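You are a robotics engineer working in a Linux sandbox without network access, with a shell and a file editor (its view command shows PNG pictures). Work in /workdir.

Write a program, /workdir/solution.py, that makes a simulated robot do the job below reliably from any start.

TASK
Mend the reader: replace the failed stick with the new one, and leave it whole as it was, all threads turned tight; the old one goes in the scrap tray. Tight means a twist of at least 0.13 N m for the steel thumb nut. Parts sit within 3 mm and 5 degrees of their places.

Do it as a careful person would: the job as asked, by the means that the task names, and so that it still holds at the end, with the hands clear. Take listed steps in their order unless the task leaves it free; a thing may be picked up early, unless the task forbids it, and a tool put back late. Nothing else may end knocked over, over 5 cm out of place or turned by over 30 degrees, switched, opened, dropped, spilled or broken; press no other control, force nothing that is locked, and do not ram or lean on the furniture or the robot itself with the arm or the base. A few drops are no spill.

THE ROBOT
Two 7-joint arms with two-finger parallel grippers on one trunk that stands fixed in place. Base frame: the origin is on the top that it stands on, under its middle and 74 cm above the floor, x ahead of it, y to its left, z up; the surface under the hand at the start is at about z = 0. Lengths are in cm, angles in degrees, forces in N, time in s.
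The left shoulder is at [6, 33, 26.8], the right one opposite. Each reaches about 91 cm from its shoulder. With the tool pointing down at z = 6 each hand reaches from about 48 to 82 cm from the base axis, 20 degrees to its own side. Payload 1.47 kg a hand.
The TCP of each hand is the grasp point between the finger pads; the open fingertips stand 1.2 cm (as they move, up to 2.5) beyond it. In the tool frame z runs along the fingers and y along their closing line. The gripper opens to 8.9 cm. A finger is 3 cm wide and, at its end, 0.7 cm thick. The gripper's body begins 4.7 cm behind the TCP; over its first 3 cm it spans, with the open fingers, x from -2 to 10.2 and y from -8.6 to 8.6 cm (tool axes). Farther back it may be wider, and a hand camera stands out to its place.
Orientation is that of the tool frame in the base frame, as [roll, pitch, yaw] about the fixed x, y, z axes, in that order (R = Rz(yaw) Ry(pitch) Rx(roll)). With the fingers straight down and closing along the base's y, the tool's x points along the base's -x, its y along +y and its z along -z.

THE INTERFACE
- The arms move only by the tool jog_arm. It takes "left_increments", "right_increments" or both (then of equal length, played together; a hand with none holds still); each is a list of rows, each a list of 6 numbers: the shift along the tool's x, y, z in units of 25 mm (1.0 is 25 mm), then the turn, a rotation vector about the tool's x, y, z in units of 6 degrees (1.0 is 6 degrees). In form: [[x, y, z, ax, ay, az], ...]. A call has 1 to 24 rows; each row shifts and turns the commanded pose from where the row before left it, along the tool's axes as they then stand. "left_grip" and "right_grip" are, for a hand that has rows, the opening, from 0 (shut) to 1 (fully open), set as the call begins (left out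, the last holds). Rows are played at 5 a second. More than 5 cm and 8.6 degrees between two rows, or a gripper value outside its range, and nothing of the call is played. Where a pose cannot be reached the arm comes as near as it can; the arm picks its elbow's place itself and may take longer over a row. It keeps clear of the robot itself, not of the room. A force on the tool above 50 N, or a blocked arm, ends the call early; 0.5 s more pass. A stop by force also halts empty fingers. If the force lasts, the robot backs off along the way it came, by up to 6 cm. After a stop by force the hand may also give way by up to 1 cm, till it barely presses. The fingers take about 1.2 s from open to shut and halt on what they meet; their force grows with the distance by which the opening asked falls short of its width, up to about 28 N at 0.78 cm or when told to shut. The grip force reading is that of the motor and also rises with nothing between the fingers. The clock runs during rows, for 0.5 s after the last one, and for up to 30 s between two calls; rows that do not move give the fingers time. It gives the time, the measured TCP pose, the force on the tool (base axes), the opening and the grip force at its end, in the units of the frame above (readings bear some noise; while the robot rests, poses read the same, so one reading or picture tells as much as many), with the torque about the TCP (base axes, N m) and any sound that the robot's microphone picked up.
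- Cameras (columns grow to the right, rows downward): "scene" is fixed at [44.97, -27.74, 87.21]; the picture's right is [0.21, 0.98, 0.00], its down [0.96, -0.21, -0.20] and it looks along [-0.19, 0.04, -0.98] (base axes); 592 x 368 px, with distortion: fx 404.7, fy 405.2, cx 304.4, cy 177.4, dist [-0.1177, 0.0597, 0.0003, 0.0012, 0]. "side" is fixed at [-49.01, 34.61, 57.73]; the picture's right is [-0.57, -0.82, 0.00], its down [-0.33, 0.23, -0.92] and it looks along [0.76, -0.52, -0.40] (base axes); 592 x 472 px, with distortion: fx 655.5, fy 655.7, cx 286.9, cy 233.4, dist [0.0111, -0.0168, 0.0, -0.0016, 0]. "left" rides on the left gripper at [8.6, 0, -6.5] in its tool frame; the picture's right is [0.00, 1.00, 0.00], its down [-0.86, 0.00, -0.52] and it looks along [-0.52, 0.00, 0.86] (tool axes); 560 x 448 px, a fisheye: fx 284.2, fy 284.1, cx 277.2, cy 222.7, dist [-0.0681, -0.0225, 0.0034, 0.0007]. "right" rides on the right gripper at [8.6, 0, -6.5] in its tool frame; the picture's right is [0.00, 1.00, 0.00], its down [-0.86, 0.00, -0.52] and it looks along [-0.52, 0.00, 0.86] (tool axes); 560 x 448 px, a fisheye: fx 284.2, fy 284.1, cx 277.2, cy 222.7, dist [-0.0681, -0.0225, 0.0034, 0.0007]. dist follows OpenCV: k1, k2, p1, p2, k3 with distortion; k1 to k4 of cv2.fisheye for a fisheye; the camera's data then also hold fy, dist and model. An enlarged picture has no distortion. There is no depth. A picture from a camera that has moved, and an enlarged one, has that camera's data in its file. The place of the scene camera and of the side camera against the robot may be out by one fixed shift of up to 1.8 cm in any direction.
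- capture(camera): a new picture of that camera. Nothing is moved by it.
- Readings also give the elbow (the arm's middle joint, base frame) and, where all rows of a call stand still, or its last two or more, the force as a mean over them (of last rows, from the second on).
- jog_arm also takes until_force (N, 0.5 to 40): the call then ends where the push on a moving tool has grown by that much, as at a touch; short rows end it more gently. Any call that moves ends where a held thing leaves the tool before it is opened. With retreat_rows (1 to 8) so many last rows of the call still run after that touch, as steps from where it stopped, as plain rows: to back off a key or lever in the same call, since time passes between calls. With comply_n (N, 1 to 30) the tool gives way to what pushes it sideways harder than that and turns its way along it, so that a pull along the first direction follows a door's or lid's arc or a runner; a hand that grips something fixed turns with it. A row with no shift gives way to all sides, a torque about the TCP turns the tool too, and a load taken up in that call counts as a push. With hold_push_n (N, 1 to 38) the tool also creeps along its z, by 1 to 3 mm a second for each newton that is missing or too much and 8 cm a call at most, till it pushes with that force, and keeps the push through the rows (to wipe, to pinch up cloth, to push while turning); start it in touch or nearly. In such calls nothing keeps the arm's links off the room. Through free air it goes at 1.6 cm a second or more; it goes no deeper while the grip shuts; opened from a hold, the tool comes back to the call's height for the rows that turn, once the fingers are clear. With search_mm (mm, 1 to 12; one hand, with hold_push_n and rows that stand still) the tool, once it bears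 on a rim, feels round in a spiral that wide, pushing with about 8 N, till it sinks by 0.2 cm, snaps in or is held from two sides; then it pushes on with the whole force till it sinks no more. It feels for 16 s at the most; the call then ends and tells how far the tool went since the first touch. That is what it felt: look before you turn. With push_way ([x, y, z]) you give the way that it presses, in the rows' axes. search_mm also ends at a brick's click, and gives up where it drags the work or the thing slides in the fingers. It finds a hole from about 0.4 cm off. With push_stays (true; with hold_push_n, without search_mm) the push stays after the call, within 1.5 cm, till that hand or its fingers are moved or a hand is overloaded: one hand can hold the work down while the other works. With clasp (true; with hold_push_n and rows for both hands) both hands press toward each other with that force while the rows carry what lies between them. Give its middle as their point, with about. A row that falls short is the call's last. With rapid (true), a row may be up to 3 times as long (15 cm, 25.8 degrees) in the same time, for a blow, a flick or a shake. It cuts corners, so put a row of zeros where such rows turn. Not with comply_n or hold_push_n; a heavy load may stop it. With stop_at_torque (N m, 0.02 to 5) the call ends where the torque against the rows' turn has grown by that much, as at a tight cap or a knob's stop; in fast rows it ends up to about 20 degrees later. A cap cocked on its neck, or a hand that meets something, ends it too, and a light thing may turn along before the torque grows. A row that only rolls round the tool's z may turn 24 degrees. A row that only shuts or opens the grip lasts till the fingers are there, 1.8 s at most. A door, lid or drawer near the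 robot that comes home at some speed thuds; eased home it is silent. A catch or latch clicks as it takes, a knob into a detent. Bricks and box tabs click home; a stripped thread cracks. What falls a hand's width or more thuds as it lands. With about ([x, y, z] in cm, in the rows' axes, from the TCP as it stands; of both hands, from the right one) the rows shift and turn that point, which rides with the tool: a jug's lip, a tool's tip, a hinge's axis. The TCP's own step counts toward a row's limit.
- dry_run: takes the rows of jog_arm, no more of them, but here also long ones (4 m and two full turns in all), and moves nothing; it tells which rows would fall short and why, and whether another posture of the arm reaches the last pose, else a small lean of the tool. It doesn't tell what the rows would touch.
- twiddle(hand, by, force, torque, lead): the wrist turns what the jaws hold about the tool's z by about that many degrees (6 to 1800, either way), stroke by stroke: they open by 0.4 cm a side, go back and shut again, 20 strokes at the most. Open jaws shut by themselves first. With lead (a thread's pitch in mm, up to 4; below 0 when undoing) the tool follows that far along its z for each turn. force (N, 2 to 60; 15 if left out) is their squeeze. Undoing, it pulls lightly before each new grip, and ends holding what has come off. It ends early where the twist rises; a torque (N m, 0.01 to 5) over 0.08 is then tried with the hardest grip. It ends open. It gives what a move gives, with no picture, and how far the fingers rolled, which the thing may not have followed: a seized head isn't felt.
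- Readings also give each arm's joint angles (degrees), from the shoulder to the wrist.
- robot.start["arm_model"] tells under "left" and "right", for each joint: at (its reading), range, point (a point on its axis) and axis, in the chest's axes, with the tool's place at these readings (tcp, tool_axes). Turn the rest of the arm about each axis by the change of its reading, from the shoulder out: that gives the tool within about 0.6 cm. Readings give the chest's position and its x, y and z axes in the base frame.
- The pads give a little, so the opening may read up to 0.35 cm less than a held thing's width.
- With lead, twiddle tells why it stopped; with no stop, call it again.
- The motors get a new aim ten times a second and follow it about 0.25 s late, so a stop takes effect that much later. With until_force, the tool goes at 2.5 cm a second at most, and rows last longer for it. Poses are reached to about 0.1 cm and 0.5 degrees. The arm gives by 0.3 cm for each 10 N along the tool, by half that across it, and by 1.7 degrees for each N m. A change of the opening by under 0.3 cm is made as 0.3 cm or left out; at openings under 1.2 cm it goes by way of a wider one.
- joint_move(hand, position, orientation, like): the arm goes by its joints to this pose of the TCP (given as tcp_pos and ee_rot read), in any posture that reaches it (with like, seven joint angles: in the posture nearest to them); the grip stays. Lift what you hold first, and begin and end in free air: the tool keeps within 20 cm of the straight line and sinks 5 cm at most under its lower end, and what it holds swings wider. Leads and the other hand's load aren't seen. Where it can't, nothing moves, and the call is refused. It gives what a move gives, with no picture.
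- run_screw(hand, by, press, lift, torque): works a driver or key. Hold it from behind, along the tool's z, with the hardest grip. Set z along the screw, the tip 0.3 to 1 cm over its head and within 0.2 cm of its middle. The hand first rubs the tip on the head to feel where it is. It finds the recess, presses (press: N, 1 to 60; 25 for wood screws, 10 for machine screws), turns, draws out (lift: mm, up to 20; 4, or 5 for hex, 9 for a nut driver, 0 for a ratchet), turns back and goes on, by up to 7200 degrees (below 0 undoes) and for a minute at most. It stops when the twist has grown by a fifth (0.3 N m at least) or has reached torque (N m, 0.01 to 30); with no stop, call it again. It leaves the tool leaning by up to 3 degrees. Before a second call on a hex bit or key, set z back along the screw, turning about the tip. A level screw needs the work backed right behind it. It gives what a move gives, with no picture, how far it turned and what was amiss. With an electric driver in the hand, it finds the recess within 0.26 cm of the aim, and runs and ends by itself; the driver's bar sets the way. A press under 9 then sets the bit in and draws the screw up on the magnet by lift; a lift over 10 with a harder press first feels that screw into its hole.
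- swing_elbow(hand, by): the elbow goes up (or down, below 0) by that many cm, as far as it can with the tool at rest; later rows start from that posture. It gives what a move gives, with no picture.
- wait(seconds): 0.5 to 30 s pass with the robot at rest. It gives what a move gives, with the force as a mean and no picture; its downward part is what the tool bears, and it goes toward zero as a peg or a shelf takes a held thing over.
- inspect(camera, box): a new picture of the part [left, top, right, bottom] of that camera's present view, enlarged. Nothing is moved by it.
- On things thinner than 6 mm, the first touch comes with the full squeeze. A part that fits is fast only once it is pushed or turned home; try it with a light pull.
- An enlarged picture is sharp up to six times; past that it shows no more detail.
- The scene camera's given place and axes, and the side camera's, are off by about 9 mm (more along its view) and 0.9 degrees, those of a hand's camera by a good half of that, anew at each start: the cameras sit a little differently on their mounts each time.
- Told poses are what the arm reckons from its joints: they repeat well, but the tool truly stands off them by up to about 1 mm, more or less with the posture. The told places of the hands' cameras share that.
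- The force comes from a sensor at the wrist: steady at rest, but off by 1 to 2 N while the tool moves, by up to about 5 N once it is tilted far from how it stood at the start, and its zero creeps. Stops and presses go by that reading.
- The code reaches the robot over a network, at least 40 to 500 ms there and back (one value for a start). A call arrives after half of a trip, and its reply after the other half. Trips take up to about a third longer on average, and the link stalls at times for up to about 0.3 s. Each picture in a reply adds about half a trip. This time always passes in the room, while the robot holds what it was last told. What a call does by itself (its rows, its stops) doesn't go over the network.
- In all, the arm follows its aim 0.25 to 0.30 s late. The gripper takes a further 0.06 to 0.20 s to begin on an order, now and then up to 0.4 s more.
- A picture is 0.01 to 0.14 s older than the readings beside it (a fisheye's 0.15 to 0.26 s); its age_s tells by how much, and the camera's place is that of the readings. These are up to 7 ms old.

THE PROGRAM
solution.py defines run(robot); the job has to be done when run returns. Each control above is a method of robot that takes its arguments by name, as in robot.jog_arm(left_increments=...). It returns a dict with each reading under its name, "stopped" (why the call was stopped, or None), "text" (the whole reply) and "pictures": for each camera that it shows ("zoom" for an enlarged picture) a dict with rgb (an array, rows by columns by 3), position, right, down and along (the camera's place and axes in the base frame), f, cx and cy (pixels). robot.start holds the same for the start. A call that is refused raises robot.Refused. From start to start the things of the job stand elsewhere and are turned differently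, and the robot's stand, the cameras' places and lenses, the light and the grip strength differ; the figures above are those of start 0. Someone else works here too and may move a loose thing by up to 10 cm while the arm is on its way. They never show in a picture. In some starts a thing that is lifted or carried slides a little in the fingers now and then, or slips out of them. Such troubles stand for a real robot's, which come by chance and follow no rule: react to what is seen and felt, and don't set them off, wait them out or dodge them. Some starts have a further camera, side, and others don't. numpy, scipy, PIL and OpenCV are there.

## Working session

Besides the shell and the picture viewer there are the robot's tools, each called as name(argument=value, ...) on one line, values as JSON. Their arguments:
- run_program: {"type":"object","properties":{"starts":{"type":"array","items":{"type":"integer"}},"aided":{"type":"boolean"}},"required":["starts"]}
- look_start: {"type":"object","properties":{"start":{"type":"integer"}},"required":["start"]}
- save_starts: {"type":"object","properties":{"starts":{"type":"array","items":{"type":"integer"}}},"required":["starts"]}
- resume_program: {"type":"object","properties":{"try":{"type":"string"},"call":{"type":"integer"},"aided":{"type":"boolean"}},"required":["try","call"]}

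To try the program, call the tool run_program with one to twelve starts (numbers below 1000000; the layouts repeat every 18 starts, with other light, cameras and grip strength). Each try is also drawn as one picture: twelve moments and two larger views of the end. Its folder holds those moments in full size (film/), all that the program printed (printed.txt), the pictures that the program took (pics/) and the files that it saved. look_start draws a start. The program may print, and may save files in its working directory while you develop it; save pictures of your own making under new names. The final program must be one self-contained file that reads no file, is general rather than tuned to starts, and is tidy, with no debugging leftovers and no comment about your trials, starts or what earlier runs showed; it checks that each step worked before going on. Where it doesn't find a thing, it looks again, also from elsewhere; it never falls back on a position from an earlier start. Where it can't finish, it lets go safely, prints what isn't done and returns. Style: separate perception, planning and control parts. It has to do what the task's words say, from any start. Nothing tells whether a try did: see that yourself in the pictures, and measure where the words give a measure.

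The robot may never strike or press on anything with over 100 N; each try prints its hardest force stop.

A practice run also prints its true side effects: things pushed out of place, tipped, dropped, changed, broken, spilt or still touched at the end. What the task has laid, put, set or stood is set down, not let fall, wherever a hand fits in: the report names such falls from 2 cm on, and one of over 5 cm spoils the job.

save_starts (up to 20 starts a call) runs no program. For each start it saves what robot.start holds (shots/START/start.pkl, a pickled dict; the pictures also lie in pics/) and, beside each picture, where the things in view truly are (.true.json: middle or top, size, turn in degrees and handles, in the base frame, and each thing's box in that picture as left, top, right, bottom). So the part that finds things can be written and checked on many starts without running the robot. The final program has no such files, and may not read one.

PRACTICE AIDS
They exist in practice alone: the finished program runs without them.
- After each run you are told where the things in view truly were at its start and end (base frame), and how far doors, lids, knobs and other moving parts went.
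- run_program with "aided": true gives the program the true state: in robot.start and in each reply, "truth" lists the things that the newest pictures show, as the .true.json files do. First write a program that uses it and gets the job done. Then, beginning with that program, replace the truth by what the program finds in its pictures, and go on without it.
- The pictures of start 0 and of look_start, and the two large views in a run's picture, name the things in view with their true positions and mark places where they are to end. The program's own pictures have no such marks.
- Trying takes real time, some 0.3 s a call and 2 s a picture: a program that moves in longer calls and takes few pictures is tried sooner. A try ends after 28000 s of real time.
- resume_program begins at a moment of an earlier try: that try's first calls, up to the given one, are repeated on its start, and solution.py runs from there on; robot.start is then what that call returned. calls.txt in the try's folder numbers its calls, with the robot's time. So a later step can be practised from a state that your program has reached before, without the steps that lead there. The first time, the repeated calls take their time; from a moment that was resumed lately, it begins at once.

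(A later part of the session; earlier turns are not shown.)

```bash
cd /workdir && awk '$1>=126 && $1<=144' runs/060_start214/log.txt | grep -v "FALLEN new stick [12]\|ROUTE\|APPROACH\|TRAVEL" | cut -c1-190 ; echo; awk '$1>=126 && $1<=150' runs/060_start217/log.txt | grep -v "ROUTE\|APPROACH\|TRAVEL" | cut -c1-170
```

```text
 126  337.1   jog_a l 14 [  0.02  -0.05 -21.97  -0.1   -0.05   0.  ] -> [7.96, -13.86, 34.03] [180.0, 0.1, 49.9] F [0.5, -0.1, 0.2] T [0.01, 0.07, -0.01] w 3.2 q [ 77  -2  11 101   0  81 137
 127  342.3   joint l 1 [0. 0. 0. 0. 0. 0.] -> [11.35, -12.95, 33.97] [-180.0, 0.1, -171.5] F [0.5, 0.0, 0.2] T [-0.01, 0.07, 0.0] w 3.2 q [ 73  -3  10 102   0  81 -89]  
 128  345.8   jog_a l 14 [-10.67   0.88  23.09   5.52  55.88  -2.93] -> [11.34, -12.9, 7.5] [-173.8, -55.9, -171.6] F [0.0, 1.2, -0.2] T [-0.1, 0.02, 0.17] w 3.2 q [  60   25    1  122   60 
 129  345.8 FALLEN new stick 3 0.83 [  7.86 -13.89   0.74] yaw -166.4 lean 176.1 ERR [ 0.05  0.05 -0.06] yaw -0.4 tilt 90
 129  345.8 LOCATE True cpu 2.1
 130  349.8   jog_a l 6 [-1.96  0.31  1.3   0.25  1.32  0.43] force=6 -> [11.3, -12.73, 5.14] [-172.8, -56.9, -172.4] F [-0.2, 1.1, -0.2] T [-0.09, 0.0, 0.15] w 3.2   
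 131  352.0   jog_a l 8 [-2.02 -0.01  1.3  -0.04  0.08  0.  ] force=5 -> [11.32, -12.97, 2.73] [-172.9, -57.4, -172.4] F [0.3, 1.0, 0.5] T [-0.07, 0.03, 0.14] w 3.2   
 131  352.0 COME_DOWN True cpu 0.0
 132  353.2   jog_a l 1 [0. 0. 0. 0. 0. 0.] grip=1.2 -> [11.31, -12.97, 2.73] [-172.8, -57.4, -172.4] F [-0.1, 1.0, -0.1] T [-0.1, 0.02, 0.15] w 2.24   
 132  353.2 CLOSE_ON True cpu 0.0
 133  355.8   jog_a l 10 [ 1.86 -0.17 -1.16  0.09  0.11 -0.04] force=9 -> [11.31, -12.95, 4.91] [-172.9, -57.4, -172.4] F [0.1, 0.9, -0.8] T [-0.09, 0.06, 0.13] w 2.24   
 134  361.8   jog_a l 24 [ -16.17   -9.3    -6.24   -3.17 -103.06  -11.81] -> [38.17, -12.44, 12.5] [179.8, 44.7, -151.6] F [1.1, -1.2, 1.5] T [0.02, 0.28, 0.17] w 2.24 q [ 91  31 -24 103 -3
 135  363.0   jog_a l 3 [ 1.87  0.    1.89 -0.    0.   -0.  ] -> [38.16, -12.41, 9.76] [179.8, 44.6, -151.7] F [1.0, -1.1, 1.5] T [0.02, 0.28, 0.16] w 2.24   
 136  363.0 REFIT new stick on left False rating 0.46 moved [-0.01  0.04  0.24  0.02  4.04  0.28] ERR [0.33 0.19 0.1 ] yaw -0.8 tilt 12
 137  367.4   jog_a l 3 [-1.89  0.   -1.91  0.    0.    0.  ] -> [38.1, -12.46, 12.52] [-179.9, 44.9, -151.5] F [0.8, -1.0, 1.5] T [0.0, 0.26, 0.13] w 2.24   
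 138  372.8   jog_a l 23 [ 19.46   0.06   0.73  -6.02 103.01  51.76] -> [15.49, -12.67, 12.5] [179.9, -57.9, 148.7] F [-0.4, 1.0, -0.9] T [-0.03, 0.01, 0.08] w 2.24 q [  59   47    6   76   
 139  378.2   jog_a l 24 [-5.99 -0.01  3.71 -0.01  0.07  0.02] force=6 -> [15.55, -12.73, 5.48] [179.9, -57.9, 148.7] F [-0.2, 0.9, -0.7] T [-0.03, 0.0, 0.1] w 2.24 q [  60   54    6   76   
 140  381.1   jog_a l 13 [-3.   -0.    1.85 -0.    0.03  0.01] force=6 -> [15.69, -12.79, 2.76] [179.9, -57.9, 148.8] F [-0.3, 1.2, -0.7] T [-0.05, 0.0, 0.12] w 2.2   STOP stopped in row 12 
 141  382.3   wait ([-0.4, 1.2, -0.7], [-0.06, -0.02, 0.1]) ([0.0, -0.7, 0.7], [0.11, -0.01, -0.01]) 
 142  383.5   jog_a l 1 [0. 0. 0. 0. 0. 0.] grip=3.2 -> [15.69, -12.79, 2.77] [179.9, -57.9, 148.7] F [-0.3, 1.1, -0.4] T [-0.04, 0.0, 0.1] w 3.2   
 143  385.1   jog_a l 5 [ 3.81  0.   -2.39  0.    0.    0.  ] -> [15.69, -12.81, 7.29] [179.9, -57.9, 148.7] F [-0.4, 1.0, -0.6] T [-0.02, 0.02, 0.08] w 3.2 q [  59   52    7   76   24  103 
 143  385.1 FAIL in move_part the new stick had to be put down as it hung in the fingers
 143  385.1 PRINT Trouble: the new stick had to be put down as it hung in the fingers; looking for it.
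 144  386.7   jog_a l 5 [ 4.85 -0.01 -3.05 -0.04 -0.    0.03] -> [15.69, -12.81, 12.98] [179.9, -57.9, 148.7] F [-0.3, 0.9, -0.6] T [-0.01, 0.02, 0.07] w 3.2 q [  57   47    8   76   24  108
 144  386.7 CHOOSE_VISIT ('left', np.int64(3)) cpu 0.1

 126  335.0   jog_a r 24 [  0.03   0.11   2.44   0.01   0.19 158.82] -> [43.05, -26.16, 13.58] [-179.8, 0.0, -23.8] F [0.2, -0.2, 0.1] T [0.01, 0.04, 0.02] w 8.88   
 127  339.1   jog_a r 17 [  0.05  -0.07   1.56  -0.04   0.03 101.11] -> [43.2, -26.21, 12.07] [-179.9, 0.3, -125.0] F [0.2, -0.3, 0.1] T [0.03, 0.03, 0.0] w 8.88   
 128  339.1 FALLEN new stick 2 1.00 [ 43.03 -26.11   0.75] yaw -12.2 lean 178.6 ERR [ 0.15 -0.06 -0.05] yaw -0.2 tilt 90
 128  339.1 FALLEN new stick 2 0.50 [ 43.04 -26.2    0.27] yaw -12.5 lean 1.1 ERR [ 0.16 -0.15  0.26] yaw -0.5 tilt 90
 128  339.1 FALLEN new stick 2 0.50 [ 43.04 -26.2    0.27] yaw -12.5 lean 1.1 ERR [ 0.16 -0.15  0.26] yaw -0.5 tilt 90
 128  339.1 FIND_FALLEN new stick cpu 27.5
 128  339.1 CONFIRM False cpu 27.5
 128  339.1 MOVE_PART False cpu 38.2
 128  339.1 CHOOSE_VISIT ('left', np.int64(61)) cpu 5.7
 129  355.9   jog_a r 14 [ -0.09  -0.1  -21.97  -0.02   0.12   0.07] -> [43.17, -26.2, 34.04] [-179.9, 0.2, -125.0] F [0.1, -0.2, 0.1] T [0.02, 0.02, -0.01] w 8.88 q [-14
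 130  359.4   joint r 1 [0. 0. 0. 0. 0. 0.] -> [-35.66, -56.89, 33.94] [-180.0, 0.0, -149.9] F [-0.5, -0.2, 0.1] T [0.03, -0.07, -0.01] w 8.88 q [-142    0   -8   98    0
 131  361.6   jog_a r 7 [ 3.99 -0.03 -0.02 -0.    0.    0.03] -> [-39.02, -59.02, 34.03] [-180.0, 0.0, -149.9] F [0.1, -0.3, 0.2] T [0.05, 0.01, 0.0] w 8.88   
 132  362.4   jog_a l 1 [0. 0. 0. 0. 0. 0.] grip=3.2 -> [-39.03, 59.01, 34.0] [180.0, -0.2, 150.1] F [0.6, 0.0, -0.2] T [0.01, 0.09, 0.0] w 3.19   
 133  365.2   jog_a l 7 [-4.   -0.   -0.01  0.   -0.1  -0.05] -> [-35.59, 56.98, 33.95] [180.0, -0.2, 150.1] F [0.3, 0.3, 0.2] T [-0.05, 0.06, 0.0] w 3.19   
 134  370.6   joint l 1 [0. 0. 0. 0. 0. 0.] -> [30.54, -8.26, 34.01] [179.9, 0.3, -10.4] F [0.3, 0.1, -0.2] T [0.0, 0.05, 0.0] w 3.19 q [53  0  6 98  0 82 49]  
 135  374.8   jog_a l 17 [ 0.95 14.61 28.52 -2.06 51.88  1.07] -> [40.7, -25.62, 7.42] [177.6, -52.0, -10.5] F [0.5, 0.3, -0.1] T [0.03, 0.05, -0.11] w 3.19 q [ 74  41  -
 136  374.8 FALLEN new stick 3 0.08 [ 43.02 -26.12   0.76] yaw -12.1 lean 178.7 ERR [ 0.15 -0.07 -0.04] yaw -0.1 tilt 90
 136  374.8 FAIL in locate the new stick is not where it fell
 136  374.8 FAIL in move_part the new stick is not where it fell
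 136  374.8 PRINT Trouble: the new stick is not where it fell; looking for it.
 137  378.4   jog_a l 5 [ 4.35  0.18 -3.45 -0.16  0.14  0.05] -> [40.75, -25.68, 13.0] [177.6, -51.9, -10.4] F [0.4, 0.0, -0.4] T [0.05, 0.01, -0.08] w 3.19 q [ 72  35  -
 137  378.4 CHOOSE_VISIT ('right', np.int64(0)) cpu 0.1
 138  383.3   jog_a l 17 [ -1.77 -14.65 -24.25   2.29 -51.96  -1.13] -> [30.35, -8.3, 34.02] [179.9, -0.1, -10.5] F [0.2, -0.1, -0.3] T [0.02, 0.04, 0.0] w 3.19 q [52  0 
 139  388.8   joint l 1 [0. 0. 0. 0. 0. 0.] -> [-35.66, 56.97, 34.02] [-180.0, 0.0, 150.1] F [0.5, 0.4, 0.0] T [-0.05, 0.07, 0.0] w 3.19 q [-137    0  -13   98    0   82 
 140  390.9   jog_a l 7 [ 3.98  0.03  0.01 -0.    0.    0.03] -> [-38.98, 58.98, 34.0] [-179.9, 0.0, 150.0] F [0.7, 0.0, -0.2] T [0.0, 0.09, 0.01] w 3.19   
 141  393.8   jog_a r 7 [-4.   -0.03  0.01 -0.   -0.   -0.07] -> [-35.52, -57.02, 33.98] [-180.0, 0.0, -149.9] F [0.0, -0.6, -0.1] T [0.09, 0.0, 0.01] w 8.88   
 142  397.5   joint r 1 [0. 0. 0. 0. 0. 0.] -> [42.99, -26.1, 33.98] [180.0, 0.1, -0.1] F [-0.3, -0.4, 0.0] T [0.07, -0.04, -0.01] w 8.88 q [ 10 -20   0 118   0  82  10] 
 143  400.5   jog_a r 11 [ 0.03  0.   17.99 -0.    0.03 -0.03] -> [43.08, -26.13, 15.96] [-179.9, 0.1, -0.2] F [0.1, -0.4, 0.3] T [0.04, 0.01, 0.0] w 8.88 q [ 10 -12   1 
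 144  400.5 SEARCH_FALLEN new stick [ 43.03 -26.11] 8 [([42.6, -26.0, 0.4], 90)]
 149  400.5 CHOOSE_VISIT ('right', np.int64(6)) cpu 0.1
 150  428.1   jog_a r 23 [ 3.99 -3.65 -2.27  0.05  0.11 89.94] -> [49.03, -26.14, 18.24] [180.0, 0.1, -89.9] F [-0.2, -0.4, 0.3] T [0.06, -0.03, 0.0] w 8.88 q [  2  -3   
```

```bash
cd /workdir && awk '$1>=158 && $1<=265' runs/060_start212/log.txt | grep -v "ROUTE\|APPROACH\|TRAVEL\|CHOOSE" | cut -c1-160
```

```text
 158  430.6 FALLEN new stick 2 0.73 [ 37.66 -22.28   0.12] yaw 177.2 lean 8.9 ERR [ 0.04 -0.03  0.12] yaw -0.8 tilt 90
 158  430.6 FALLEN new stick 2 0.63 [ 37.6  -21.99  -0.16] yaw 177.5 lean 0.2 ERR [-0.02  0.2  -0.16] yaw -0.5 tilt 90
 158  430.6 FALLEN new stick 2 0.02 [ 38.23 -22.13   0.37] yaw -2.6 lean 167.3 ERR [ 0.05  0.17 -0.42] yaw -0.6 tilt 90
 159  441.8   jog_a l 24 [-0.03  0.   -0.    0.11  0.09 85.54] -> [37.59, -22.12, 11.97] [-179.8, 0.1, -105.3] F [-0.3, 0.3, 0.4] T [-0.04, -0.05, 0.0] w 3.19  
 160  445.8   jog_a l 17 [-0.02 -0.    0.   -0.02  0.06 54.52] -> [37.63, -22.13, 12.02] [-179.7, 0.1, -159.7] F [-0.3, 0.0, 0.2] T [0.0, -0.05, -0.01] w 3.19  
 161  445.8 FALLEN new stick 2 0.88 [ 37.67 -22.1    0.05] yaw 177.6 lean 1.4 ERR [0.05 0.1  0.04] yaw -0.4 tilt 90
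 161  445.8 FALLEN new stick 2 0.88 [ 37.67 -22.09   0.04] yaw 177.6 lean 1.3 ERR [0.05 0.1  0.04] yaw -0.4 tilt 90
 161  445.8 FALLEN new stick 2 0.00 [ 37.6  -22.01   0.12] yaw 177.2 lean 163.3 ERR [-0.01  0.29 -0.66] yaw -0.8 tilt 90
 161  445.8 FIND_FALLEN new stick cpu 29.7
 161  445.8 CONFIRM False cpu 30.3
 161  445.8 MOVE_PART False cpu 41.6
 162  458.2   jog_a l 1 [0. 0. 0. 0. 0. 0.] grip=3.2 -> [37.63, -22.13, 12.01] [-179.7, 0.1, -159.7] F [-0.4, 0.0, 0.2] T [0.01, -0.07, -0.01] w 3.19   
 163  460.8   jog_a l 9 [-0.07  0.12  4.76  1.05  0.86 22.61] -> [37.63, -22.07, 7.27] [-178.7, -0.4, 177.6] F [-0.4, 0.0, 0.1] T [0.01, -0.06, 0.0] w 3.19 q [ 
 164  460.8 FALLEN new stick 3 0.90 [ 37.62 -22.12   0.09] yaw 177.6 lean 2.1 ERR [0.01 0.08 0.08] yaw -0.4 tilt 90
 164  460.8 LOCATE True cpu 2.7
 165  465.4   jog_a l 6 [-0.    0.16  2.07  0.74  0.15 -0.  ] force=6 -> [37.63, -21.99, 5.17] [-178.3, -0.4, 177.7] F [-0.5, 0.2, 0.2] T [-0.03, -0.07, 0.0] w 
 166  467.4   jog_a l 7 [-0.03  0.01  2.4   0.1   0.06  0.03] force=5 -> [37.64, -22.1, 2.79] [-177.8, -0.4, 177.7] F [-0.3, 0.0, 0.2] T [0.0, -0.05, 0.0] w 3.1
 166  467.4 COME_DOWN True cpu 0.0
 167  468.9   jog_a l 1 [0. 0. 0. 0. 0. 0.] grip=1.2 -> [37.65, -22.1, 2.78] [-177.8, -0.9, 177.7] F [-0.4, 0.0, 0.3] T [0.01, -0.07, 0.0] w 2.21   
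 167  468.9 CLOSE_ON True cpu 0.0
 168  471.5   jog_a l 10 [ 0.03 -0.12 -2.2   0.08  0.25 -0.06] force=9 -> [37.67, -22.11, 4.99] [-177.7, -0.9, 177.7] F [-0.4, 0.1, -0.3] T [-0.01, -0.06, -0.01
 169  475.2   jog_a l 24 [   1.62   11.85   -1.47    0.62   -4.72 -156.24] -> [28.95, -21.02, 6.2] [-178.3, -0.9, -109.5] F [-0.4, -0.1, -0.1] T [0.03, -0.06, 0
 170  476.4   wait ([-0.4, -0.1, -0.2], [0.02, -0.06, 0.01]) ([0.3, -0.3, 0.1], [0.04, 0.06, -0.01]) 
 171  477.7   jog_a l 1 [0. 0. 0. 0. 0. 0.] grip=3.2 -> [28.96, -21.02, 6.17] [-178.4, -0.9, -109.6] F [-0.4, -0.1, -0.3] T [0.02, -0.07, 0.01] w 3.19   
 171  477.7 FAIL in travel the new stick slipped out of the fingers
 171  477.7 FAIL in move_part the new stick slipped out of the fingers
 171  477.7 PRINT Trouble: the new stick slipped out of the fingers; looking for it.
 172  479.5   jog_a l 6 [ 0.1  -0.2  -6.81 -0.07  0.    0.07] -> [28.91, -20.98, 13.08] [-178.4, -0.9, -109.6] F [-0.4, -0.2, 0.4] T [0.04, -0.07, -0.01] w 3.19
 173  481.9   jog_a l 8 [  0.09  -0.14  -2.97  -1.44  -1.17 -19.58] -> [28.95, -21.06, 15.97] [180.0, -0.1, -89.8] F [-0.4, 0.0, 0.4] T [0.0, -0.07, 0.0] w 3.19
 174  481.9 SEARCH_FALLEN new stick [ 29.02 -21.08] 8 [([31.5, -21.8, 0.8], 90)]
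 175  481.9 FALLEN new stick 1 0.59 [ 31.51 -21.9    0.16] yaw -100.6 lean 0.9 ERR [ 0.05  0.17 -0.24] yaw 0.4 tilt 90
 175  481.9 FALLEN new stick 1 0.61 [ 31.5  -21.91   0.16] yaw -100.6 lean 0.9 ERR [ 0.05  0.17 -0.24] yaw 0.4 tilt 90
 176  481.9 FALLEN new stick 1 0.58 [ 31.51 -21.9    0.15] yaw -100.6 lean 0.9 ERR [ 0.05  0.17 -0.24] yaw 0.4 tilt 90
 176  481.9 FALLEN new stick 1 0.74 [ 31.49 -21.91   0.18] yaw -100.6 lean 0.7 ERR [ 0.04  0.16 -0.22] yaw 0.4 tilt 90
 177  481.9 FALLEN new stick 1 0.55 [ 31.51 -21.9    0.15] yaw -100.6 lean 1.0 ERR [ 0.05  0.17 -0.25] yaw 0.4 tilt 90
 178  481.9 FALLEN new stick 1 0.62 [ 31.5  -21.91   0.16] yaw -100.6 lean 1.0 ERR [ 0.05  0.16 -0.24] yaw 0.4 tilt 90
 179  481.9 FALLEN new stick 1 0.53 [ 31.5  -21.9    0.16] yaw -100.6 lean 1.3 ERR [ 0.05  0.17 -0.24] yaw 0.4 tilt 90
 180  504.7   jog_a l 17 [  1.94  -1.55   3.99   0.06  -0.03 -70.14] -> [31.53, -21.92, 11.99] [180.0, 0.2, -20.0] F [-0.1, -0.3, 0.5] T [0.05, -0.01, 0.0] w 3.
 181  504.7 FALLEN new stick 2 0.99 [ 31.49 -21.98   0.35] yaw -100.5 lean 0.9 ERR [ 0.04  0.1  -0.06] yaw 0.5 tilt 90
 181  504.7 FALLEN new stick 2 0.99 [ 31.49 -21.98   0.35] yaw -100.5 lean 0.9 ERR [ 0.04  0.1  -0.06] yaw 0.5 tilt 90
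 181  504.7 FALLEN new stick 2 0.06 [ 31.45 -21.98   0.94] yaw -100.7 lean 173.0 ERR [ 0.05  0.09 -0.26] yaw 0.3 tilt 90
 181  504.7 FIND_FALLEN new stick cpu 22.9
 181  504.7 FAIL in move_part the fingers can't get at the new stick where it lies
 181  504.7 PRINT Trouble: the fingers can't get at the new stick where it lies; trying another way.
 182  513.5   jog_a l 1 [0. 0. 0. 0. 0. 0.] grip=2.5 -> [31.53, -21.92, 12.0] [180.0, 0.2, -20.0] F [0.1, -0.2, 0.5] T [0.03, 0.02, 0.0] w 2.48   
 183  516.1   jog_a l 9 [ -0.44   0.24   3.65  -2.64 -14.89 -19.68] -> [30.7, -21.94, 8.39] [-180.0, 14.9, 0.0] F [-0.8, -0.1, 0.0] T [0.02, -0.13, 0.0] w 2.48 
 184  516.1 FALLEN new stick 3 0.83 [ 31.48 -22.02   0.35] yaw -100.6 lean 0.4 ERR [ 0.03  0.06 -0.05] yaw 0.4 tilt 90
 184  516.1 LOCATE True cpu 2.3
 185  520.0   jog_a l 1 [0. 0. 0. 0. 0. 0.] grip=0.0 -> [30.7, -21.94, 8.39] [-180.0, 14.9, 0.0] F [-0.8, 0.1, 0.0] T [-0.01, -0.12, 0.0] w 0.0   
 186  522.4   jog_a l 9 [ 0.92  0.06  3.56 -0.   -0.05 -0.  ] force=6 -> [30.69, -22.04, 4.68] [-180.0, 14.9, 0.0] F [-0.2, -0.2, 0.3] T [0.04, -0.05, -0.01] w 
 187  525.1   jog_a l 14 [ 0.32 -0.01  1.25 -0.   -0.03 -0.  ] force=3 -> [30.63, -22.04, 3.92] [-180.0, 14.9, 0.0] F [-0.4, 0.2, 0.1] T [0.01, -0.04, 0.01] w 0
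 188  529.5   jog_a l 19 [ 5.86 -3.5  -1.56  0.    0.    0.  ] n=5 -> [36.75, -18.72, 3.85] [179.9, 14.9, -0.1] F [-2.2, -0.8, 4.7] T [0.03, -0.1, -0.02] w 0.0 
 189  531.0   jog_a l 4 [-1.16  0.01 -4.35  0.    0.    0.  ] -> [36.75, -18.61, 8.16] [-180.0, 14.9, 0.0] F [-0.3, 0.4, -0.1] T [-0.04, -0.05, 0.01] w 0.0 q [5
 190  532.4   jog_a l 1 [0. 0. 0. 0. 0. 0.] grip=3.2 -> [36.76, -18.61, 8.15] [-180.0, 14.9, 0.0] F [-0.3, 0.5, 0.0] T [-0.05, -0.05, 0.01] w 3.19   
 191  534.0   jog_a l 5 [-1.24 -0.   -4.68  0.    0.    0.  ] -> [36.75, -18.55, 13.0] [-180.0, 14.9, 0.0] F [-0.5, -0.3, 0.1] T [0.05, -0.08, -0.01] w 3.19 q [
 192  536.4   jog_a l 8 [ 0.25 -0.07 -3.08 -0.   14.9  -0.  ] -> [37.57, -18.54, 15.99] [-179.9, 0.2, 0.1] F [-0.2, 0.1, -0.1] T [-0.01, -0.04, 0.0] w 3.19   
 193  536.4 SEARCH_FALLEN new stick [ 37.54 -18.52] 7 [([36.1, -19.5, 0.8], 90)]
 194  536.4 FALLEN new stick 1 0.89 [ 35.99 -19.67   0.36] yaw -100.3 lean 0.9 ERR [-0.07  0.11 -0.03] yaw -0.3 tilt 90
 194  536.4 FALLEN new stick 1 0.90 [ 35.99 -19.66   0.36] yaw -100.3 lean 0.9 ERR [-0.07  0.11 -0.04] yaw -0.3 tilt 90
 195  536.4 FALLEN new stick 1 0.89 [ 35.97 -19.67   0.33] yaw -100.2 lean 0.8 ERR [-0.08  0.11 -0.07] yaw -0.2 tilt 90
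 195  536.4 FALLEN new stick 1 0.89 [ 35.97 -19.67   0.33] yaw -100.1 lean 0.8 ERR [-0.08  0.11 -0.07] yaw -0.1 tilt 90
 196  536.4 FALLEN new stick 1 0.88 [ 35.98 -19.67   0.36] yaw -100.2 lean 0.7 ERR [-0.08  0.11 -0.04] yaw -0.2 tilt 90
 196  536.4 FALLEN new stick 1 0.89 [ 35.98 -19.67   0.36] yaw -100.2 lean 0.8 ERR [-0.08  0.11 -0.04] yaw -0.2 tilt 90
 197  536.4 FALLEN new stick 1 0.90 [ 35.98 -19.67   0.35] yaw -100.2 lean 0.8 ERR [-0.08  0.11 -0.05] yaw -0.2 tilt 90
 198  557.0   jog_a l 17 [ -1.79   0.12   4.    -0.15  -0.   -70.07] -> [36.02, -19.65, 12.02] [-179.9, 0.1, 70.1] F [-0.4, -0.1, 0.0] T [0.01, -0.06, -0.01] w 
 199  557.0 FALLEN new stick 2 0.77 [ 36.05 -19.67   0.47] yaw -100.3 lean 1.7 ERR [-0.01  0.1   0.07] yaw -0.3 tilt 90
 199  557.0 FALLEN new stick 2 0.14 [ 36.04 -19.69   0.73] yaw -100.3 lean 170.7 ERR [-0.07  0.11 -0.45] yaw -0.3 tilt 90
 199  557.0 FALLEN new stick 2 0.06 [ 36.14 -19.21   1.34] yaw -99.8 lean 165.9 ERR [0.19 0.55 0.15] yaw 0.2 tilt 90
 199  557.0 FIND_FALLEN new stick cpu 21.4
 199  557.0 DRAG ('new stick',) cpu 25.7
 200  568.4   jog_a l 1 [0. 0. 0. 0. 0. 0.] grip=3.2 -> [36.02, -19.65, 12.02] [-179.9, 0.1, 70.1] F [-0.4, 0.0, 0.0] T [0.01, -0.06, 0.0] w 3.19   
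 201  570.5   jog_a l 7 [ 3.68 -0.5   4.66 -1.55  0.89 -9.59] -> [36.62, -16.07, 7.34] [178.2, -0.6, 79.8] F [-0.4, -0.2, 0.4] T [0.02, -0.05, 0.0] w 3.19 q [ 6
 202  570.5 FALLEN new stick 3 0.69 [ 36.08 -19.68   0.44] yaw -100.0 lean 3.2 ERR [0.01 0.1  0.04] yaw 0.0 tilt 90
 202  570.5 LOCATE True cpu 2.7
 203  575.2   jog_a l 6 [ 0.02 -0.28  2.15 -1.6  -0.44 -0.34] force=6 -> [36.45, -16.0, 5.17] [176.9, -0.4, 79.8] F [-0.1, -0.2, 0.3] T [0.03, -0.01, 0.0] w 3.1
 204  576.6   jog_a l 7 [ 0.    0.    2.39 -0.04 -0.05 -0.08] force=5 -> [36.52, -16.08, 4.78] [176.9, -0.3, 79.9] F [-0.2, 0.1, 1.2] T [-0.03, -0.06, 0.0] w 3.
 204  576.6 COME_DOWN False cpu 0.0
 205  577.4   jog_a l 1 [0. 0. 0. 0. 0. 0.] grip=3.2 -> [36.51, -16.0, 4.77] [176.9, -0.3, 79.9] F [-0.6, -0.3, 0.6] T [0.0, -0.04, 0.01] w 3.19   
 206  579.0   jog_a l 5 [ 0.02  0.24 -4.49  0.    0.    0.  ] -> [36.48, -15.97, 9.28] [176.8, -0.3, 79.8] F [-0.1, -0.2, -0.2] T [0.03, -0.02, 0.0] w 3.19   
 207  583.2   jog_a l 1 [0. 0. 0. 0. 0. 0.] grip=3.2 -> [36.47, -15.97, 9.25] [176.8, -0.3, 79.8] F [0.0, -0.2, -0.2] T [0.03, 0.0, 0.0] w 3.19   
 208  588.8   jog_a l 24 [  0.09  -0.03   1.09   3.62  -2.69 109.85] -> [36.47, -15.97, 8.14] [-179.2, -0.3, -29.8] F [-0.2, -0.3, -0.2] T [0.05, -0.02, 0.0] w 
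 209  592.9   jog_a l 17 [ 0.02 -0.01  0.68  2.66  2.21 69.86] -> [36.51, -15.95, 7.37] [-176.8, 0.2, -99.7] F [-0.4, -0.1, 0.1] T [0.02, -0.06, 0.0] w 3.19   
 210  592.9 FALLEN new stick 3 0.71 [ 36.18 -19.71   0.42] yaw -100.1 lean 8.6 ERR [-0.03  0.17  0.02] yaw -0.1 tilt 90
 210  592.9 LOCATE True cpu 2.9
 211  597.7   jog_a l 6 [0.01 0.65 2.08 5.31 0.15 0.21] force=6 -> [36.05, -15.84, 5.3] [-171.5, 0.2, -100.2] F [-0.1, 0.0, 0.1] T [0.0, -0.01, 0.0] w 3.19   
 212  599.0   jog_a l 7 [ 0.02 -0.02  2.4   0.03  0.03 -0.05] force=5 -> [36.18, -15.93, 4.92] [-171.5, 0.2, -100.2] F [0.0, -0.7, 1.2] T [0.04, 0.0, 0.01] w 3.
 212  599.0 COME_DOWN False cpu 0.0
 213  599.8   jog_a l 1 [0. 0. 0. 0. 0. 0.] grip=3.2 -> [36.09, -15.83, 4.94] [-171.5, 0.2, -100.2] F [0.2, -0.6, 0.7] T [0.06, 0.03, 0.01] w 3.19   
 214  601.4   jog_a l 5 [-0.02 -0.67 -4.45  0.    0.    0.  ] -> [36.07, -15.84, 9.39] [-171.4, 0.2, -99.8] F [-0.2, -0.2, 0.4] T [0.03, -0.02, 0.0] w 3.19 q [ 
 215  607.6   jog_a l 14 [ -7.11   4.2  -24.99  -8.53   0.16  -0.29] -> [31.07, -7.76, 33.96] [-179.9, 0.1, -99.8] F [-0.3, -0.2, 0.2] T [0.04, -0.04, 0.0] w 3.
 216  615.0   joint l 1 [0. 0. 0. 0. 0. 0.] -> [-35.64, 56.99, 34.03] [-180.0, 0.0, 150.2] F [-0.1, -0.1, 0.3] T [0.02, -0.01, 0.0] w 3.19 q [-135    0  -15   9
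 217  617.2   jog_a l 7 [ 3.99  0.03  0.01 -0.    0.    0.06] -> [-39.03, 59.01, 33.98] [-180.0, -0.1, 150.2] F [0.0, 0.0, 0.3] T [0.0, 0.0, 0.0] w 3.19   
 218  618.8   jog_a r 1 [0. 0. 0. 0. 0. 0.] grip=3.2 -> [-39.04, -58.99, 33.99] [180.0, -0.2, -150.2] F [0.0, -0.3, -0.1] T [0.04, 0.0, -0.02] w 3.17   
 219  621.7   jog_a r 7 [-4.    0.01 -0.01 -0.   -0.1   0.1 ] -> [-35.56, -56.96, 33.95] [180.0, -0.2, -150.2] F [0.1, -0.3, 0.1] T [0.05, 0.0, -0.02] w 3.17   
 220  626.3   joint r 1 [0. 0. 0. 0. 0. 0.] -> [36.41, -15.94, 33.99] [-179.8, -0.1, -100.2] F [0.2, -0.1, 0.3] T [0.02, 0.04, -0.01] w 3.17 q [ 42 -26 -10 123 
 221  629.9   jog_a r 14 [-0.01  1.8  26.33  8.55 -0.12 -0.03] -> [36.37, -15.93, 7.57] [-171.7, 0.2, -99.9] F [0.0, -0.2, 0.2] T [0.03, 0.0, -0.01] w 3.17 q [ 
 222  629.9 FALLEN new stick 3 0.18 [ 36.36 -18.84   0.5 ] yaw 80.3 lean 2.0 ERR [0.1  0.59 0.1 ] yaw 0.3 tilt 90
 222  629.9 FAIL in locate the new stick is not where it fell
 222  629.9 FAIL in move_part the new stick is not where it fell
 222  629.9 PRINT Trouble: the new stick is not where it fell; looking for it.
 223  634.2   jog_a r 5 [-0.02 -0.75 -5.37 -0.21 -0.1  -0.09] -> [36.35, -15.9, 13.06] [-171.7, 0.2, -99.9] F [-0.2, -0.3, -0.2] T [0.04, -0.03, -0.01] w 3.17 q
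 224  636.5   jog_a r 7 [ 3.77 -0.63 -2.93 -8.31 -0.52 -9.88] -> [36.15, -19.69, 15.97] [179.9, -0.1, -90.1] F [0.2, -0.3, 0.3] T [0.04, 0.03, -0.01] w 3.17 q [
 225  636.5 SEARCH_FALLEN new stick [ 36.18 -19.71] 6 [([36.2, -19.7, 0.8], 90)]
 226  636.5 FALLEN new stick 1 0.95 [ 36.14 -19.7    0.03] yaw -99.9 lean 3.4 ERR [ 0.    0.26 -0.37] yaw 0.1 tilt 90
 226  636.5 FALLEN new stick 1 1.00 [ 36.17 -19.72   0.08] yaw -99.9 lean 1.4 ERR [ 0.02  0.25 -0.32] yaw 0.1 tilt 90
 227  636.5 FALLEN new stick 1 0.95 [ 36.13 -19.68  -0.01] yaw -99.9 lean 3.5 ERR [ 0.    0.28 -0.4 ] yaw 0.1 tilt 90
 227  636.5 FALLEN new stick 1 0.95 [ 36.13 -19.7    0.03] yaw -99.9 lean 3.6 ERR [ 0.    0.27 -0.37] yaw 0.1 tilt 90
 228  636.5 FALLEN new stick 1 0.95 [ 36.14 -19.7    0.03] yaw -99.9 lean 3.4 ERR [ 0.    0.26 -0.36] yaw 0.1 tilt 90
 228  636.5 FALLEN new stick 1 0.95 [ 36.14 -19.7    0.05] yaw -99.9 lean 3.3 ERR [ 0.    0.26 -0.35] yaw 0.1 tilt 90
 229  653.8   jog_a r 17 [  0.01   0.02   3.99   0.09   0.03 -69.93] -> [36.14, -19.63, 11.95] [179.8, 0.0, -20.2] F [0.2, -0.5, 0.4] T [0.08, 0.03, 0.0] w 3.17
 230  653.8 FALLEN new stick 2 0.88 [ 36.17 -19.84   0.41] yaw -99.5 lean 1.0 ERR [0.01 0.14 0.01] yaw 0.5 tilt 90
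 230  653.8 FALLEN new stick 2 0.88 [ 36.18 -19.84   0.42] yaw -99.6 lean 1.2 ERR [0.02 0.14 0.01] yaw 0.4 tilt 90
 230  653.8 FALLEN new stick 2 0.06 [ 36.25 -19.27   0.74] yaw 80.4 lean 171.1 ERR [-0.06  0.16 -0.46] yaw 0.4 tilt 90
 230  653.8 FIND_FALLEN new stick cpu 18.2
 231  665.6   jog_a r 1 [0. 0. 0. 0. 0. 0.] grip=3.2 -> [36.14, -19.63, 11.95] [179.8, 0.0, -20.2] F [0.2, -0.7, 0.3] T [0.1, 0.04, -0.01] w 3.17   
 232  671.0   jog_a r 23 [   1.96   -2.59    4.54   -1.24   -0.03 -100.63] -> [36.82, -16.14, 7.46] [179.4, 0.6, 80.5] F [0.1, -0.3, 0.3] T [0.05, 0.01, 0.0] w 
 233  671.0 FALLEN new stick 3 0.82 [ 36.17 -19.83   0.39] yaw -99.8 lean 0.9 ERR [ 0.01  0.14 -0.01] yaw 0.2 tilt 90
 233  671.0 LOCATE True cpu 2.7
 234  675.6   jog_a r 6 [ 0.01 -0.08  2.1  -0.28  0.55  0.33] force=6 -> [36.77, -16.16, 5.34] [179.1, 0.1, 79.9] F [0.0, -0.2, 0.2] T [0.03, 0.0, 0.0] w 3.17  
 235  677.0   jog_a r 8 [ 0.02 -0.01  2.4  -0.01 -0.02 -0.08] force=5 -> [36.83, -16.16, 4.75] [179.1, 0.1, 80.0] F [0.1, -0.4, 1.1] T [0.04, 0.04, -0.01] w 3.1
 235  677.0 COME_DOWN False cpu 0.0
 236  677.8   jog_a r 1 [0. 0. 0. 0. 0. 0.] grip=3.2 -> [36.72, -16.15, 4.75] [179.1, 0.0, 80.0] F [0.5, -0.2, 0.8] T [0.03, 0.05, -0.01] w 3.17   
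 237  679.5   jog_a r 5 [-0.01  0.07 -4.5   0.    0.    0.  ] -> [36.8, -16.13, 9.2] [179.1, 0.0, 80.0] F [0.2, -0.3, 0.3] T [0.04, 0.03, -0.02] w 3.17   
 238  685.1   jog_a r 1 [0. 0. 0. 0. 0. 0.] grip=3.2 -> [36.8, -16.13, 9.18] [179.1, 0.0, 80.0] F [0.1, -0.5, 0.2] T [0.06, 0.02, -0.02] w 3.17   
 239  690.7   jog_a r 24 [  0.    -0.02   1.11   1.01  -0.52 109.9 ] -> [36.74, -16.13, 8.09] [-179.8, -0.1, -30.0] F [0.1, -0.2, 0.3] T [0.04, 0.02, -0.01] w 3
 240  694.8   jog_a r 17 [-0.01  0.01  0.68  0.54  0.76 69.93] -> [36.78, -16.12, 7.38] [-179.0, -0.3, -99.7] F [0.2, -0.3, 0.1] T [0.03, 0.03, -0.01] w 3.17   
 241  694.8 FALLEN new stick 3 0.90 [ 36.15 -19.82   0.37] yaw -99.7 lean 0.5 ERR [-0.    0.06 -0.03] yaw 0.3 tilt 90
 241  694.8 LOCATE True cpu 2.7
 242  699.4   jog_a r 6 [-0.03  0.03  2.12 -0.68  0.22 -0.15] force=6 -> [36.79, -16.1, 5.28] [-179.5, -0.5, -99.8] F [0.0, -0.3, -0.1] T [0.04, -0.01, -0.01] w
 243  700.7   jog_a r 7 [-0.02  0.01  2.4  -0.07 -0.02 -0.04] force=5 -> [36.82, -16.13, 4.76] [-179.6, -0.5, -99.7] F [-0.6, -0.3, 0.9] T [0.05, -0.02, 0.0] w 
 243  700.7 COME_DOWN False cpu 0.0
 244  701.5   jog_a r 1 [0. 0. 0. 0. 0. 0.] grip=3.2 -> [36.82, -16.13, 4.76] [-179.6, -0.5, -99.7] F [-0.7, -0.5, 0.7] T [0.09, -0.01, 0.0] w 3.17   
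 245  703.1   jog_a r 5 [ 0.04 -0.03 -4.5   0.    0.    0.  ] -> [36.75, -16.12, 9.26] [-179.5, -0.5, -99.8] F [0.0, -0.4, -0.1] T [0.05, 0.0, -0.02] w 3.17   
 246  708.9   jog_a r 1 [0. 0. 0. 0. 0. 0.] grip=3.2 -> [36.75, -16.11, 9.25] [-179.5, -0.5, -99.8] F [0.2, -0.5, -0.1] T [0.06, 0.04, -0.02] w 3.17   
 247  711.3   jog_a r 8 [  0.67   0.03   1.73  -0.2  -15.07  -0.05] -> [36.65, -16.58, 7.45] [-179.8, 14.7, -99.6] F [0.1, -0.2, 0.1] T [0.04, 0.02, 0.0] w 3.17
 248  711.3 FALLEN new stick 3 0.88 [ 36.21 -19.85   0.46] yaw -99.7 lean 2.0 ERR [0.05 0.03 0.05] yaw 0.3 tilt 90
 248  711.3 LOCATE True cpu 2.3
 249  715.5   jog_a r 6 [ 0.53  0.1   1.96  1.52  0.39 -0.35] force=6 -> [36.56, -16.65, 5.39] [-178.2, 13.9, -99.2] F [0.4, 0.0, 0.0] T [0.0, 0.06, 0.01] w 3.1
 250  716.8   jog_a r 7 [ 0.58 -0.01  2.32  0.02 -0.09  0.02] force=5 -> [36.66, -16.59, 4.9] [-178.1, 13.9, -99.2] F [-0.8, -0.5, 2.3] T [0.04, -0.02, -0.02] w
 250  716.8 COME_DOWN False cpu 0.0
 251  717.7   jog_a r 1 [0. 0. 0. 0. 0. 0.] grip=3.2 -> [36.65, -16.59, 4.93] [-178.2, 13.9, -99.2] F [-0.7, -0.6, 2.1] T [0.08, 0.01, -0.01] w 3.17   
 252  719.3   jog_a r 5 [-1.08 -0.14 -4.37  0.    0.    0.  ] -> [36.64, -16.62, 9.41] [-178.2, 14.4, -99.2] F [0.2, -0.4, -0.2] T [0.06, 0.03, 0.01] w 3.17 q [
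 253  724.8   jog_a r 1 [0. 0. 0. 0. 0. 0.] grip=3.2 -> [36.64, -16.62, 9.39] [-178.3, 14.4, -99.2] F [0.4, -0.3, -0.2] T [0.05, 0.07, 0.01] w 3.17   
 254  728.8   jog_a r 14 [ -3.4   -0.39 -24.29  -1.8   14.15  -0.21] -> [36.63, -16.72, 34.0] [179.8, 0.0, -99.2] F [0.0, -0.6, -0.1] T [0.08, 0.0, -0.01] w 3.1
 255  733.5   joint r 1 [0. 0. 0. 0. 0. 0.] -> [36.55, -17.33, 34.04] [179.9, -0.1, 81.4] F [0.1, -0.5, -0.1] T [0.08, 0.03, -0.01] w 3.17 q [  3 -28  19 124   
 256  737.0   jog_a r 14 [-5.85 -0.41 25.21 -2.01 29.17  0.57] -> [36.53, -17.4, 7.86] [178.0, -29.1, 81.2] F [0.1, -0.4, 0.0] T [0.05, 0.02, 0.0] w 3.17 q [  2
 257  737.0 FALLEN new stick 3 0.60 [ 36.14 -19.82   0.36] yaw -99.7 lean 0.3 ERR [-0.11  0.06 -0.05] yaw 0.3 tilt 90
 257  737.0 LOCATE True cpu 2.5
 258  741.3   jog_a r 6 [-1.06 -0.02  1.91  1.57  0.48  0.88] force=6 -> [36.53, -17.39, 5.71] [179.8, -29.6, 80.3] F [0.8, -0.2, 0.1] T [0.01, 0.1, 0.05] w 3.1
 259  742.8   jog_a r 8 [-1.18  0.01  2.1   0.06  0.02  0.01] force=5 -> [36.55, -17.41, 5.14] [179.7, -29.6, 80.3] F [0.4, -0.3, 1.5] T [0.04, 0.03, 0.03] w 3.
 259  742.8 COME_DOWN False cpu 0.0
 260  743.6   jog_a r 1 [0. 0. 0. 0. 0. 0.] grip=3.2 -> [36.56, -17.42, 5.14] [179.7, -29.6, 80.4] F [0.1, -0.2, 1.6] T [0.05, 0.0, 0.02] w 3.17   
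 261  745.2   jog_a r 5 [ 2.22  0.02 -3.91  0.    0.    0.  ] -> [36.55, -17.33, 9.64] [179.8, -29.6, 80.4] F [0.2, -0.2, -0.4] T [0.05, 0.01, 0.01] w 3.17 q [ 
 261  745.2 FAIL in move_part the new stick could not be picked up
 261  745.2 PRINT Trouble: the new stick could not be picked up; trying another way.
 262  748.2   jog_a r 1 [0. 0. 0. 0. 0. 0.] grip=2.5 -> [36.56, -17.33, 9.63] [179.8, -29.6, 80.3] F [0.1, -0.1, -0.2] T [0.03, 0.01, 0.0] w 2.44   
 263  753.6   jog_a r 23 [ -1.77  -1.59   0.96  25.41 -29.42 -95.35] -> [36.18, -19.78, 8.1] [179.9, -0.3, -179.9] F [-0.1, -0.4, -0.1] T [0.07, 0.01, -0.01] w 
 264  753.6 FALLEN new stick 3 0.22 [ 36.22 -19.87   0.48] yaw -99.8 lean 2.1 ERR [-0.05  0.02  0.07] yaw 0.2 tilt 90
 264  753.6 FAIL in locate the new stick is not where it fell
 264  753.6 FAIL in drag the new stick is not where it fell
 264  753.6 PRINT Trouble: the new stick is not where it fell; looking for it.
 265  757.7   jog_a r 5 [-0.01  0.03 -4.91 -0.07  0.21 -0.07] -> [36.19, -19.81, 13.02] [179.9, -0.3, -179.9] F [0.2, -0.5, -0.3] T [0.07, 0.04, -0.01] w 2.44  
```

```bash
cd /workdir && cat src/43_scout.py
```

```text
class Scout(Mover):
    """Looks for things, moving the cameras where it must."""

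    FAINT, SURE, CLEAR = 0.33, 0.52, 0.74   # the ratings from which a thing is glimpsed, seen, and seen beyond doubt
    READER_SLACK = (0, 0, 0.15, 0.3, 0.3, 0)

    def __init__(self, robot):
        super().__init__(robot)
        self.overhead = Camera(robot, "scene", doubt=3.0)
        self.overhead_pose = self.overhead.first.pose
        self.parking = Parking(self.arms, self.world, self.floor)
        self.fallen = {}    # the parts that lie anyhow, each with the views that showed it

    def view(self, arm, points=None):
        """A view from a hand, or from the overhead camera if there is no arm."""
        if arm is None:
            spheres = np.vstack([MAST[:-1]] + [each.chain.body(each.joints) for each in self.arms.values()])
            return self.overhead.view(self.overhead_pose, [Ball(ball[:3], ball[3] + 1.5) for ball in spheres], points)
        other = self.arms[other_hand(arm.name)]
        screens = [solid.grown(0.15) for solid in hand_solids(arm.pose, arm.opening)[:8]]
        if not other.at_rest:
            screens += [solid.grown(0.3) for solid in hand_solids(other.pose, other.opening)]
        return arm.camera.view(arm.pose @ arm.mount, screens, points, arm.pose)

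    def all_but(self, name):
        """The other things, made a little larger so that none, and so no twin, can be taken for this one."""
        return [solid.grown(0.15) for solid in self.world.solids(without=[name, *self.world.riders(name)])]

    def rate(self, arm, name, guess, focus=None):
        """Looks closely for a thing at about this pose."""
        shape, doubt = self.world.shape(name), (arm.camera if arm else self.overhead).doubt
        view = self.view(arm, frame_of(shape, guess, 1.3) if focus is None else around(focus, 6.5, 4.2, 1))
        slack = self.READER_SLACK if name == "reader" and arm else STILL
        ray = place_of(guess) - view.eye
        step = min(0.03 * np.linalg.norm(ray), 1.8)
        count = round(0.7 * doubt / step)
        if doubt:
            slack = (0, 0, 0.8 * step, 1, 1, 0)
        return best_of(identify(view, shape, shift(*k * step * unit(ray)) @ guess, self.all_but(name), slack)
                       for k in range(-count, count + 1))

    def sightings(self, arm, name, middle, reach):
        """Searches a whole picture for a thing and rates the likeliest places."""
        shape = self.world.shape(name)
        for _, guess in search(self.view(arm), shape, middle, reach):
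            if self.world.knows(name):      # of the ways round that look alike, it is the nearest
                change = wrap(yaw_of(self.world.pose(name)) - yaw_of(guess))
                guess = guess @ turn(z=180 * (abs(change) > 90) if shape.repeat else change)
            yield self.rate(arm, name, guess)

    def note(self, name, sightings):
        """Takes the first clear sighting, or else the best one if that is good enough; gives its rating or 0."""
        best = Sighting(0.0, None)
        for sighting in sightings:
            best = best_of([best, sighting])
            if best.rating > self.CLEAR:
                break
        if best.rating < self.SURE:
            return 0.0
        self.world.put(name, best.pose)
        return best.rating

    def spot(self, arm, name, middle, reach):
        return self.note(name, self.sightings(arm, name, middle, reach))

    def tour(self, places, height):
        """Brings an empty hand over each of the places that one can reach; yields its arm and the place."""
        for place in places:
            with contextlib.suppress(Unreachable):
                yield self.hover_over(place, height), place

    def find(self, arm, name):
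        """Looks for a thing that is not where it was: nearby, from higher up, then all over the table."""
        last = self.world.pose(name)
        for height in (14, 22, 30):
            if arm.pose[2, 3] < height:
                arm.glide([lifted(arm.pose, height)])
            if self.spot(arm, name, place_of(last), 14):
                return
        if name in GRASPS and not arm.load:
            raise Dropped(f"the {name} is not where it was")
        self.discover(name)

    def discover(self, name):
        """Searches the table about the reader: from above, then with the hands where that left doubt."""
        self.clear_view()
        middle = place_of(self.world.pose("reader")) if self.world.knows("reader") else np.array([28.0, -14.0, 0.0])
        rating = self.spot(None, name, middle, 40)
        if rating < self.CLEAR:
            places = ([place_of(self.world.pose(name))] if rating else []) + self.floor.least_known(middle)
            if not any(self.spot(arm, name, place, 18) for arm, place in self.tour(places, 27)):
                raise Failure(f"the {name} is nowhere to be seen")
        self.world.put(name, levelled(self.world.pose(name)))

    def locate(self, arm, name, focus=None):
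        """Notes where a thing, with all that rides on it, is now; true if about where it was thought."""
        name = self.world.root(name)
        before = self.world.pose(name)
        if name in self.fallen:     # two views agree on it already, and glare may pale it in this one
            if not self.follow_fallen(arm, name, [before], self.fallen[name][:2], 0.55 * self.SURE):
                raise Dropped(f"the {name} is not where it fell")
        else:
            rating, pose = self.rate(arm, name, levelled(before), focus)
            if rating > self.FAINT and near(name, before, pose, 0.6, 3):    # where it is likely, a glimpse will do
                rating = max(1.25 * rating, self.SURE)
            elsewhere = self.sightings(arm, name, place_of(before), 12)
            if not self.note(name, itertools.chain([Sighting(rating, pose)], elsewhere)):
                self.find(arm, name)
                return False
        return near(name, before, self.world.pose(name), 1.3, 8)

    def refit(self, arm, name, spans, *wider):
        """Looks how a part sits in its place or in the fingers; tells whether it was seen there.

        spans: how far to search.
        wider: further searches, each as its middle, its spans and the margin by which its fit has to be better.
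        """
        guess, others = self.world.pose(name), self.world.solids(without=[name])
        shape = FALLEN_SHAPES[name] if name in self.fallen else SHAPES[name]
        view = self.view(arm, frame_of(shape, guess, 0.7))
        slack, best = (0.03, 0.03, 0.03, 0.3, 0.3, 0.3 * bool(shape.repeat)), Sighting(0.0, None)
        for middle, each, margin in ((STILL, spans, 1), *wider):
            if best.rating * margin < 1:
                rating, pose = best_fit(view, shape, nudge(guess, middle), each, slack, others)
                best = best_of([best, Sighting(rating / margin * (rating > self.SURE), pose)])
        if best.rating:
            self.world.move(name, best.pose)
        return bool(best.rating)

    def candidates(self, arm, name, middle):
        """The three likeliest spots where a part may lie anyhow, each as its sightings and the close view."""
        shape, whole, spots = FALLEN_SHAPES[name], self.view(arm), []
        tops = self.floor.grid.grown(self.floor.terrain(self.world, without=[name]), shape.radius + 1)
        height_at = functools.partial(self.floor.grid.read, tops)
        for rough in distinct(whole, shape, search_fallen(whole, name, middle, 11, height_at, 4)):
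            view = self.view(arm, frame_of(shape, rough, 2.2))
            sightings = best_first(fit_fallen([view], shape, guess, self.all_but(name), self.planner.random)
                                   for guess in [rough] + search_fallen(view, name, place_of(rough), 2.5, height_at, 1))
            if sightings[0].rating > self.SURE:
                spots.append((sightings, view))
        return sorted(spots, key=lambda spot: -spot[0][0].rating)[:3]

    def follow_fallen(self, arm, name, guesses, views, enough):
        """Adds a view to the earlier ones of a fallen part; notes the part if they all agree, and tells so."""
        shape = FALLEN_SHAPES[name]
        views = [*views, self.view(arm, frame_of(shape, guesses[0], 2.2))]
        rating, pose = best_of(fit_fallen(views, shape, guess, self.all_but(name), self.planner.random)
                               for guess in guesses)
        if rating > enough:
            self.world.put(name, pose)
            self.fallen[name] = views
        return rating > enough

    def second_look(self, name, sightings, view):
        """Looks at such a spot from other sides; tells whether the part is there."""
        guesses = [sighting.pose for sighting in sightings]
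        for side, enough in ((1, self.CLEAR), (-1, (self.CLEAR + self.SURE) / 2), (1.6, self.SURE)):
            with contextlib.suppress(Unreachable):
                arm = self.hover_over(place_of(guesses[0]), 12, yaw_of(view.tool) + side * np.array([70, 100, 130]))
                if self.follow_fallen(arm, name, guesses, [view], enough):
                    return True
        return False

    def find_fallen(self, name):
        """Looks for a part that lies anyhow, from all sides and then farther off, until two views agree on it."""
        world, last = self.world, self.world.pose(name)
        for arm in self.arms.values():
            if arm.pose[2, 3] < 13:
                arm.glide([lifted(arm.pose, 13)], 1.5)
        offsets = np.vstack([[0, 0], polygon(0, 0, 6, 3), polygon(0, 0, 16, 6), polygon(0, 0, 30, 10)])
        if not any(self.second_look(name, *spot) for arm, place in self.tour(last[:2, 3] + offsets, 16)
                   for spot in self.candidates(arm, name, place)):
            raise Failure(f"the {name} is nowhere to be seen")
        if name in NUTS and world.pose(name)[:3, 2] @ last[:3, 2] < -0.5:      # its two faces look alike
            self.turn_over(name)
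        if self.parking.lies_free(name):
            world.put(name, levelled(world.pose(name)))
            del self.fallen[name]

    def turn_over(self, nut):
        """Notes that a nut is the other way up than was thought."""
        self.world.move(nut, self.world.pose(nut) @ aslant(nut, 180))

    def map_table(self):
        self.clear_view()
        self.floor.forget()
        self.floor.update(self.view(None), self.world)

    def map_round(self, name):
        """Looks with a hand at the table round a part, where the robot hides it from the overhead camera."""
        place, reader = place_of(self.world.pose(name)), place_of(self.world.pose("reader"))
        for share in (0.3, 0, 0.6):
            if self.floor.unseen_round(place, 8).any():
                for arm, _ in self.tour([place + share * (reader - place)], 24):
                    self.floor.update(self.view(arm), self.world, self.floor.unseen_round(place, 16))

    def align_overhead(self):
        """Corrects the overhead camera's place by the reader, which the hands have measured."""
        self.clear_view()
        measured = self.world.pose("reader")
        if self.spot(None, "reader", place_of(measured), 6):
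            seen = flat(*place_of(self.world.pose("reader")), yaw_of(self.world.pose("reader")))
            if near("reader", measured, seen, 6, 3):
                self.overhead_pose, self.overhead.doubt = measured @ inverse(seen) @ self.overhead_pose, 0.0
        self.world.put("reader", measured)

    def calibrate(self, arm):
        """Finds how the hand's camera sits on the hand, from five views of the reader."""
        for _ in range(4):
            stations = self.planner.calibration_poses(arm.name, self.world.pose("reader"))
            self.travel(arm, raised(stations[0], 6), stations[0])
            if not self.spot(arm, "reader", place_of(self.world.pose("reader")), 7):
                self.find(arm, "reader")
                continue
            shape, pose = self.world.shape("reader"), self.world.pose("reader")
            views, poses = [], []
            for station in self.planner.calibration_poses(arm.name, pose):
                if not self.travel(arm, self.planner.cleared(arm.name, station)):
                    continue
                view = self.view(arm, frame_of(shape, pose, 1.5))
                fit = fit_shape([view], shape, pose, (1.6, 1.6, 1.2, 0, 0, 2.5), (0, 0, 0, 1, 1, 0))
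                if fit.found > self.SURE:
                    views.append(view)
                    poses.append(fit.pose)
                    pose = flat(*place_of(fit.pose), yaw_of(fit.pose))
            if len(views) >= 4:
                mount, pose, miss = fit_mount(views, shape, poses, arm.mount)
                if miss < 0.9:
                    arm.mount, arm.camera.doubt = mount, 0.0
                    self.world.put("reader", pose)
                    return
        raise Failure(f"the {arm.name} camera could not be calibrated")
```

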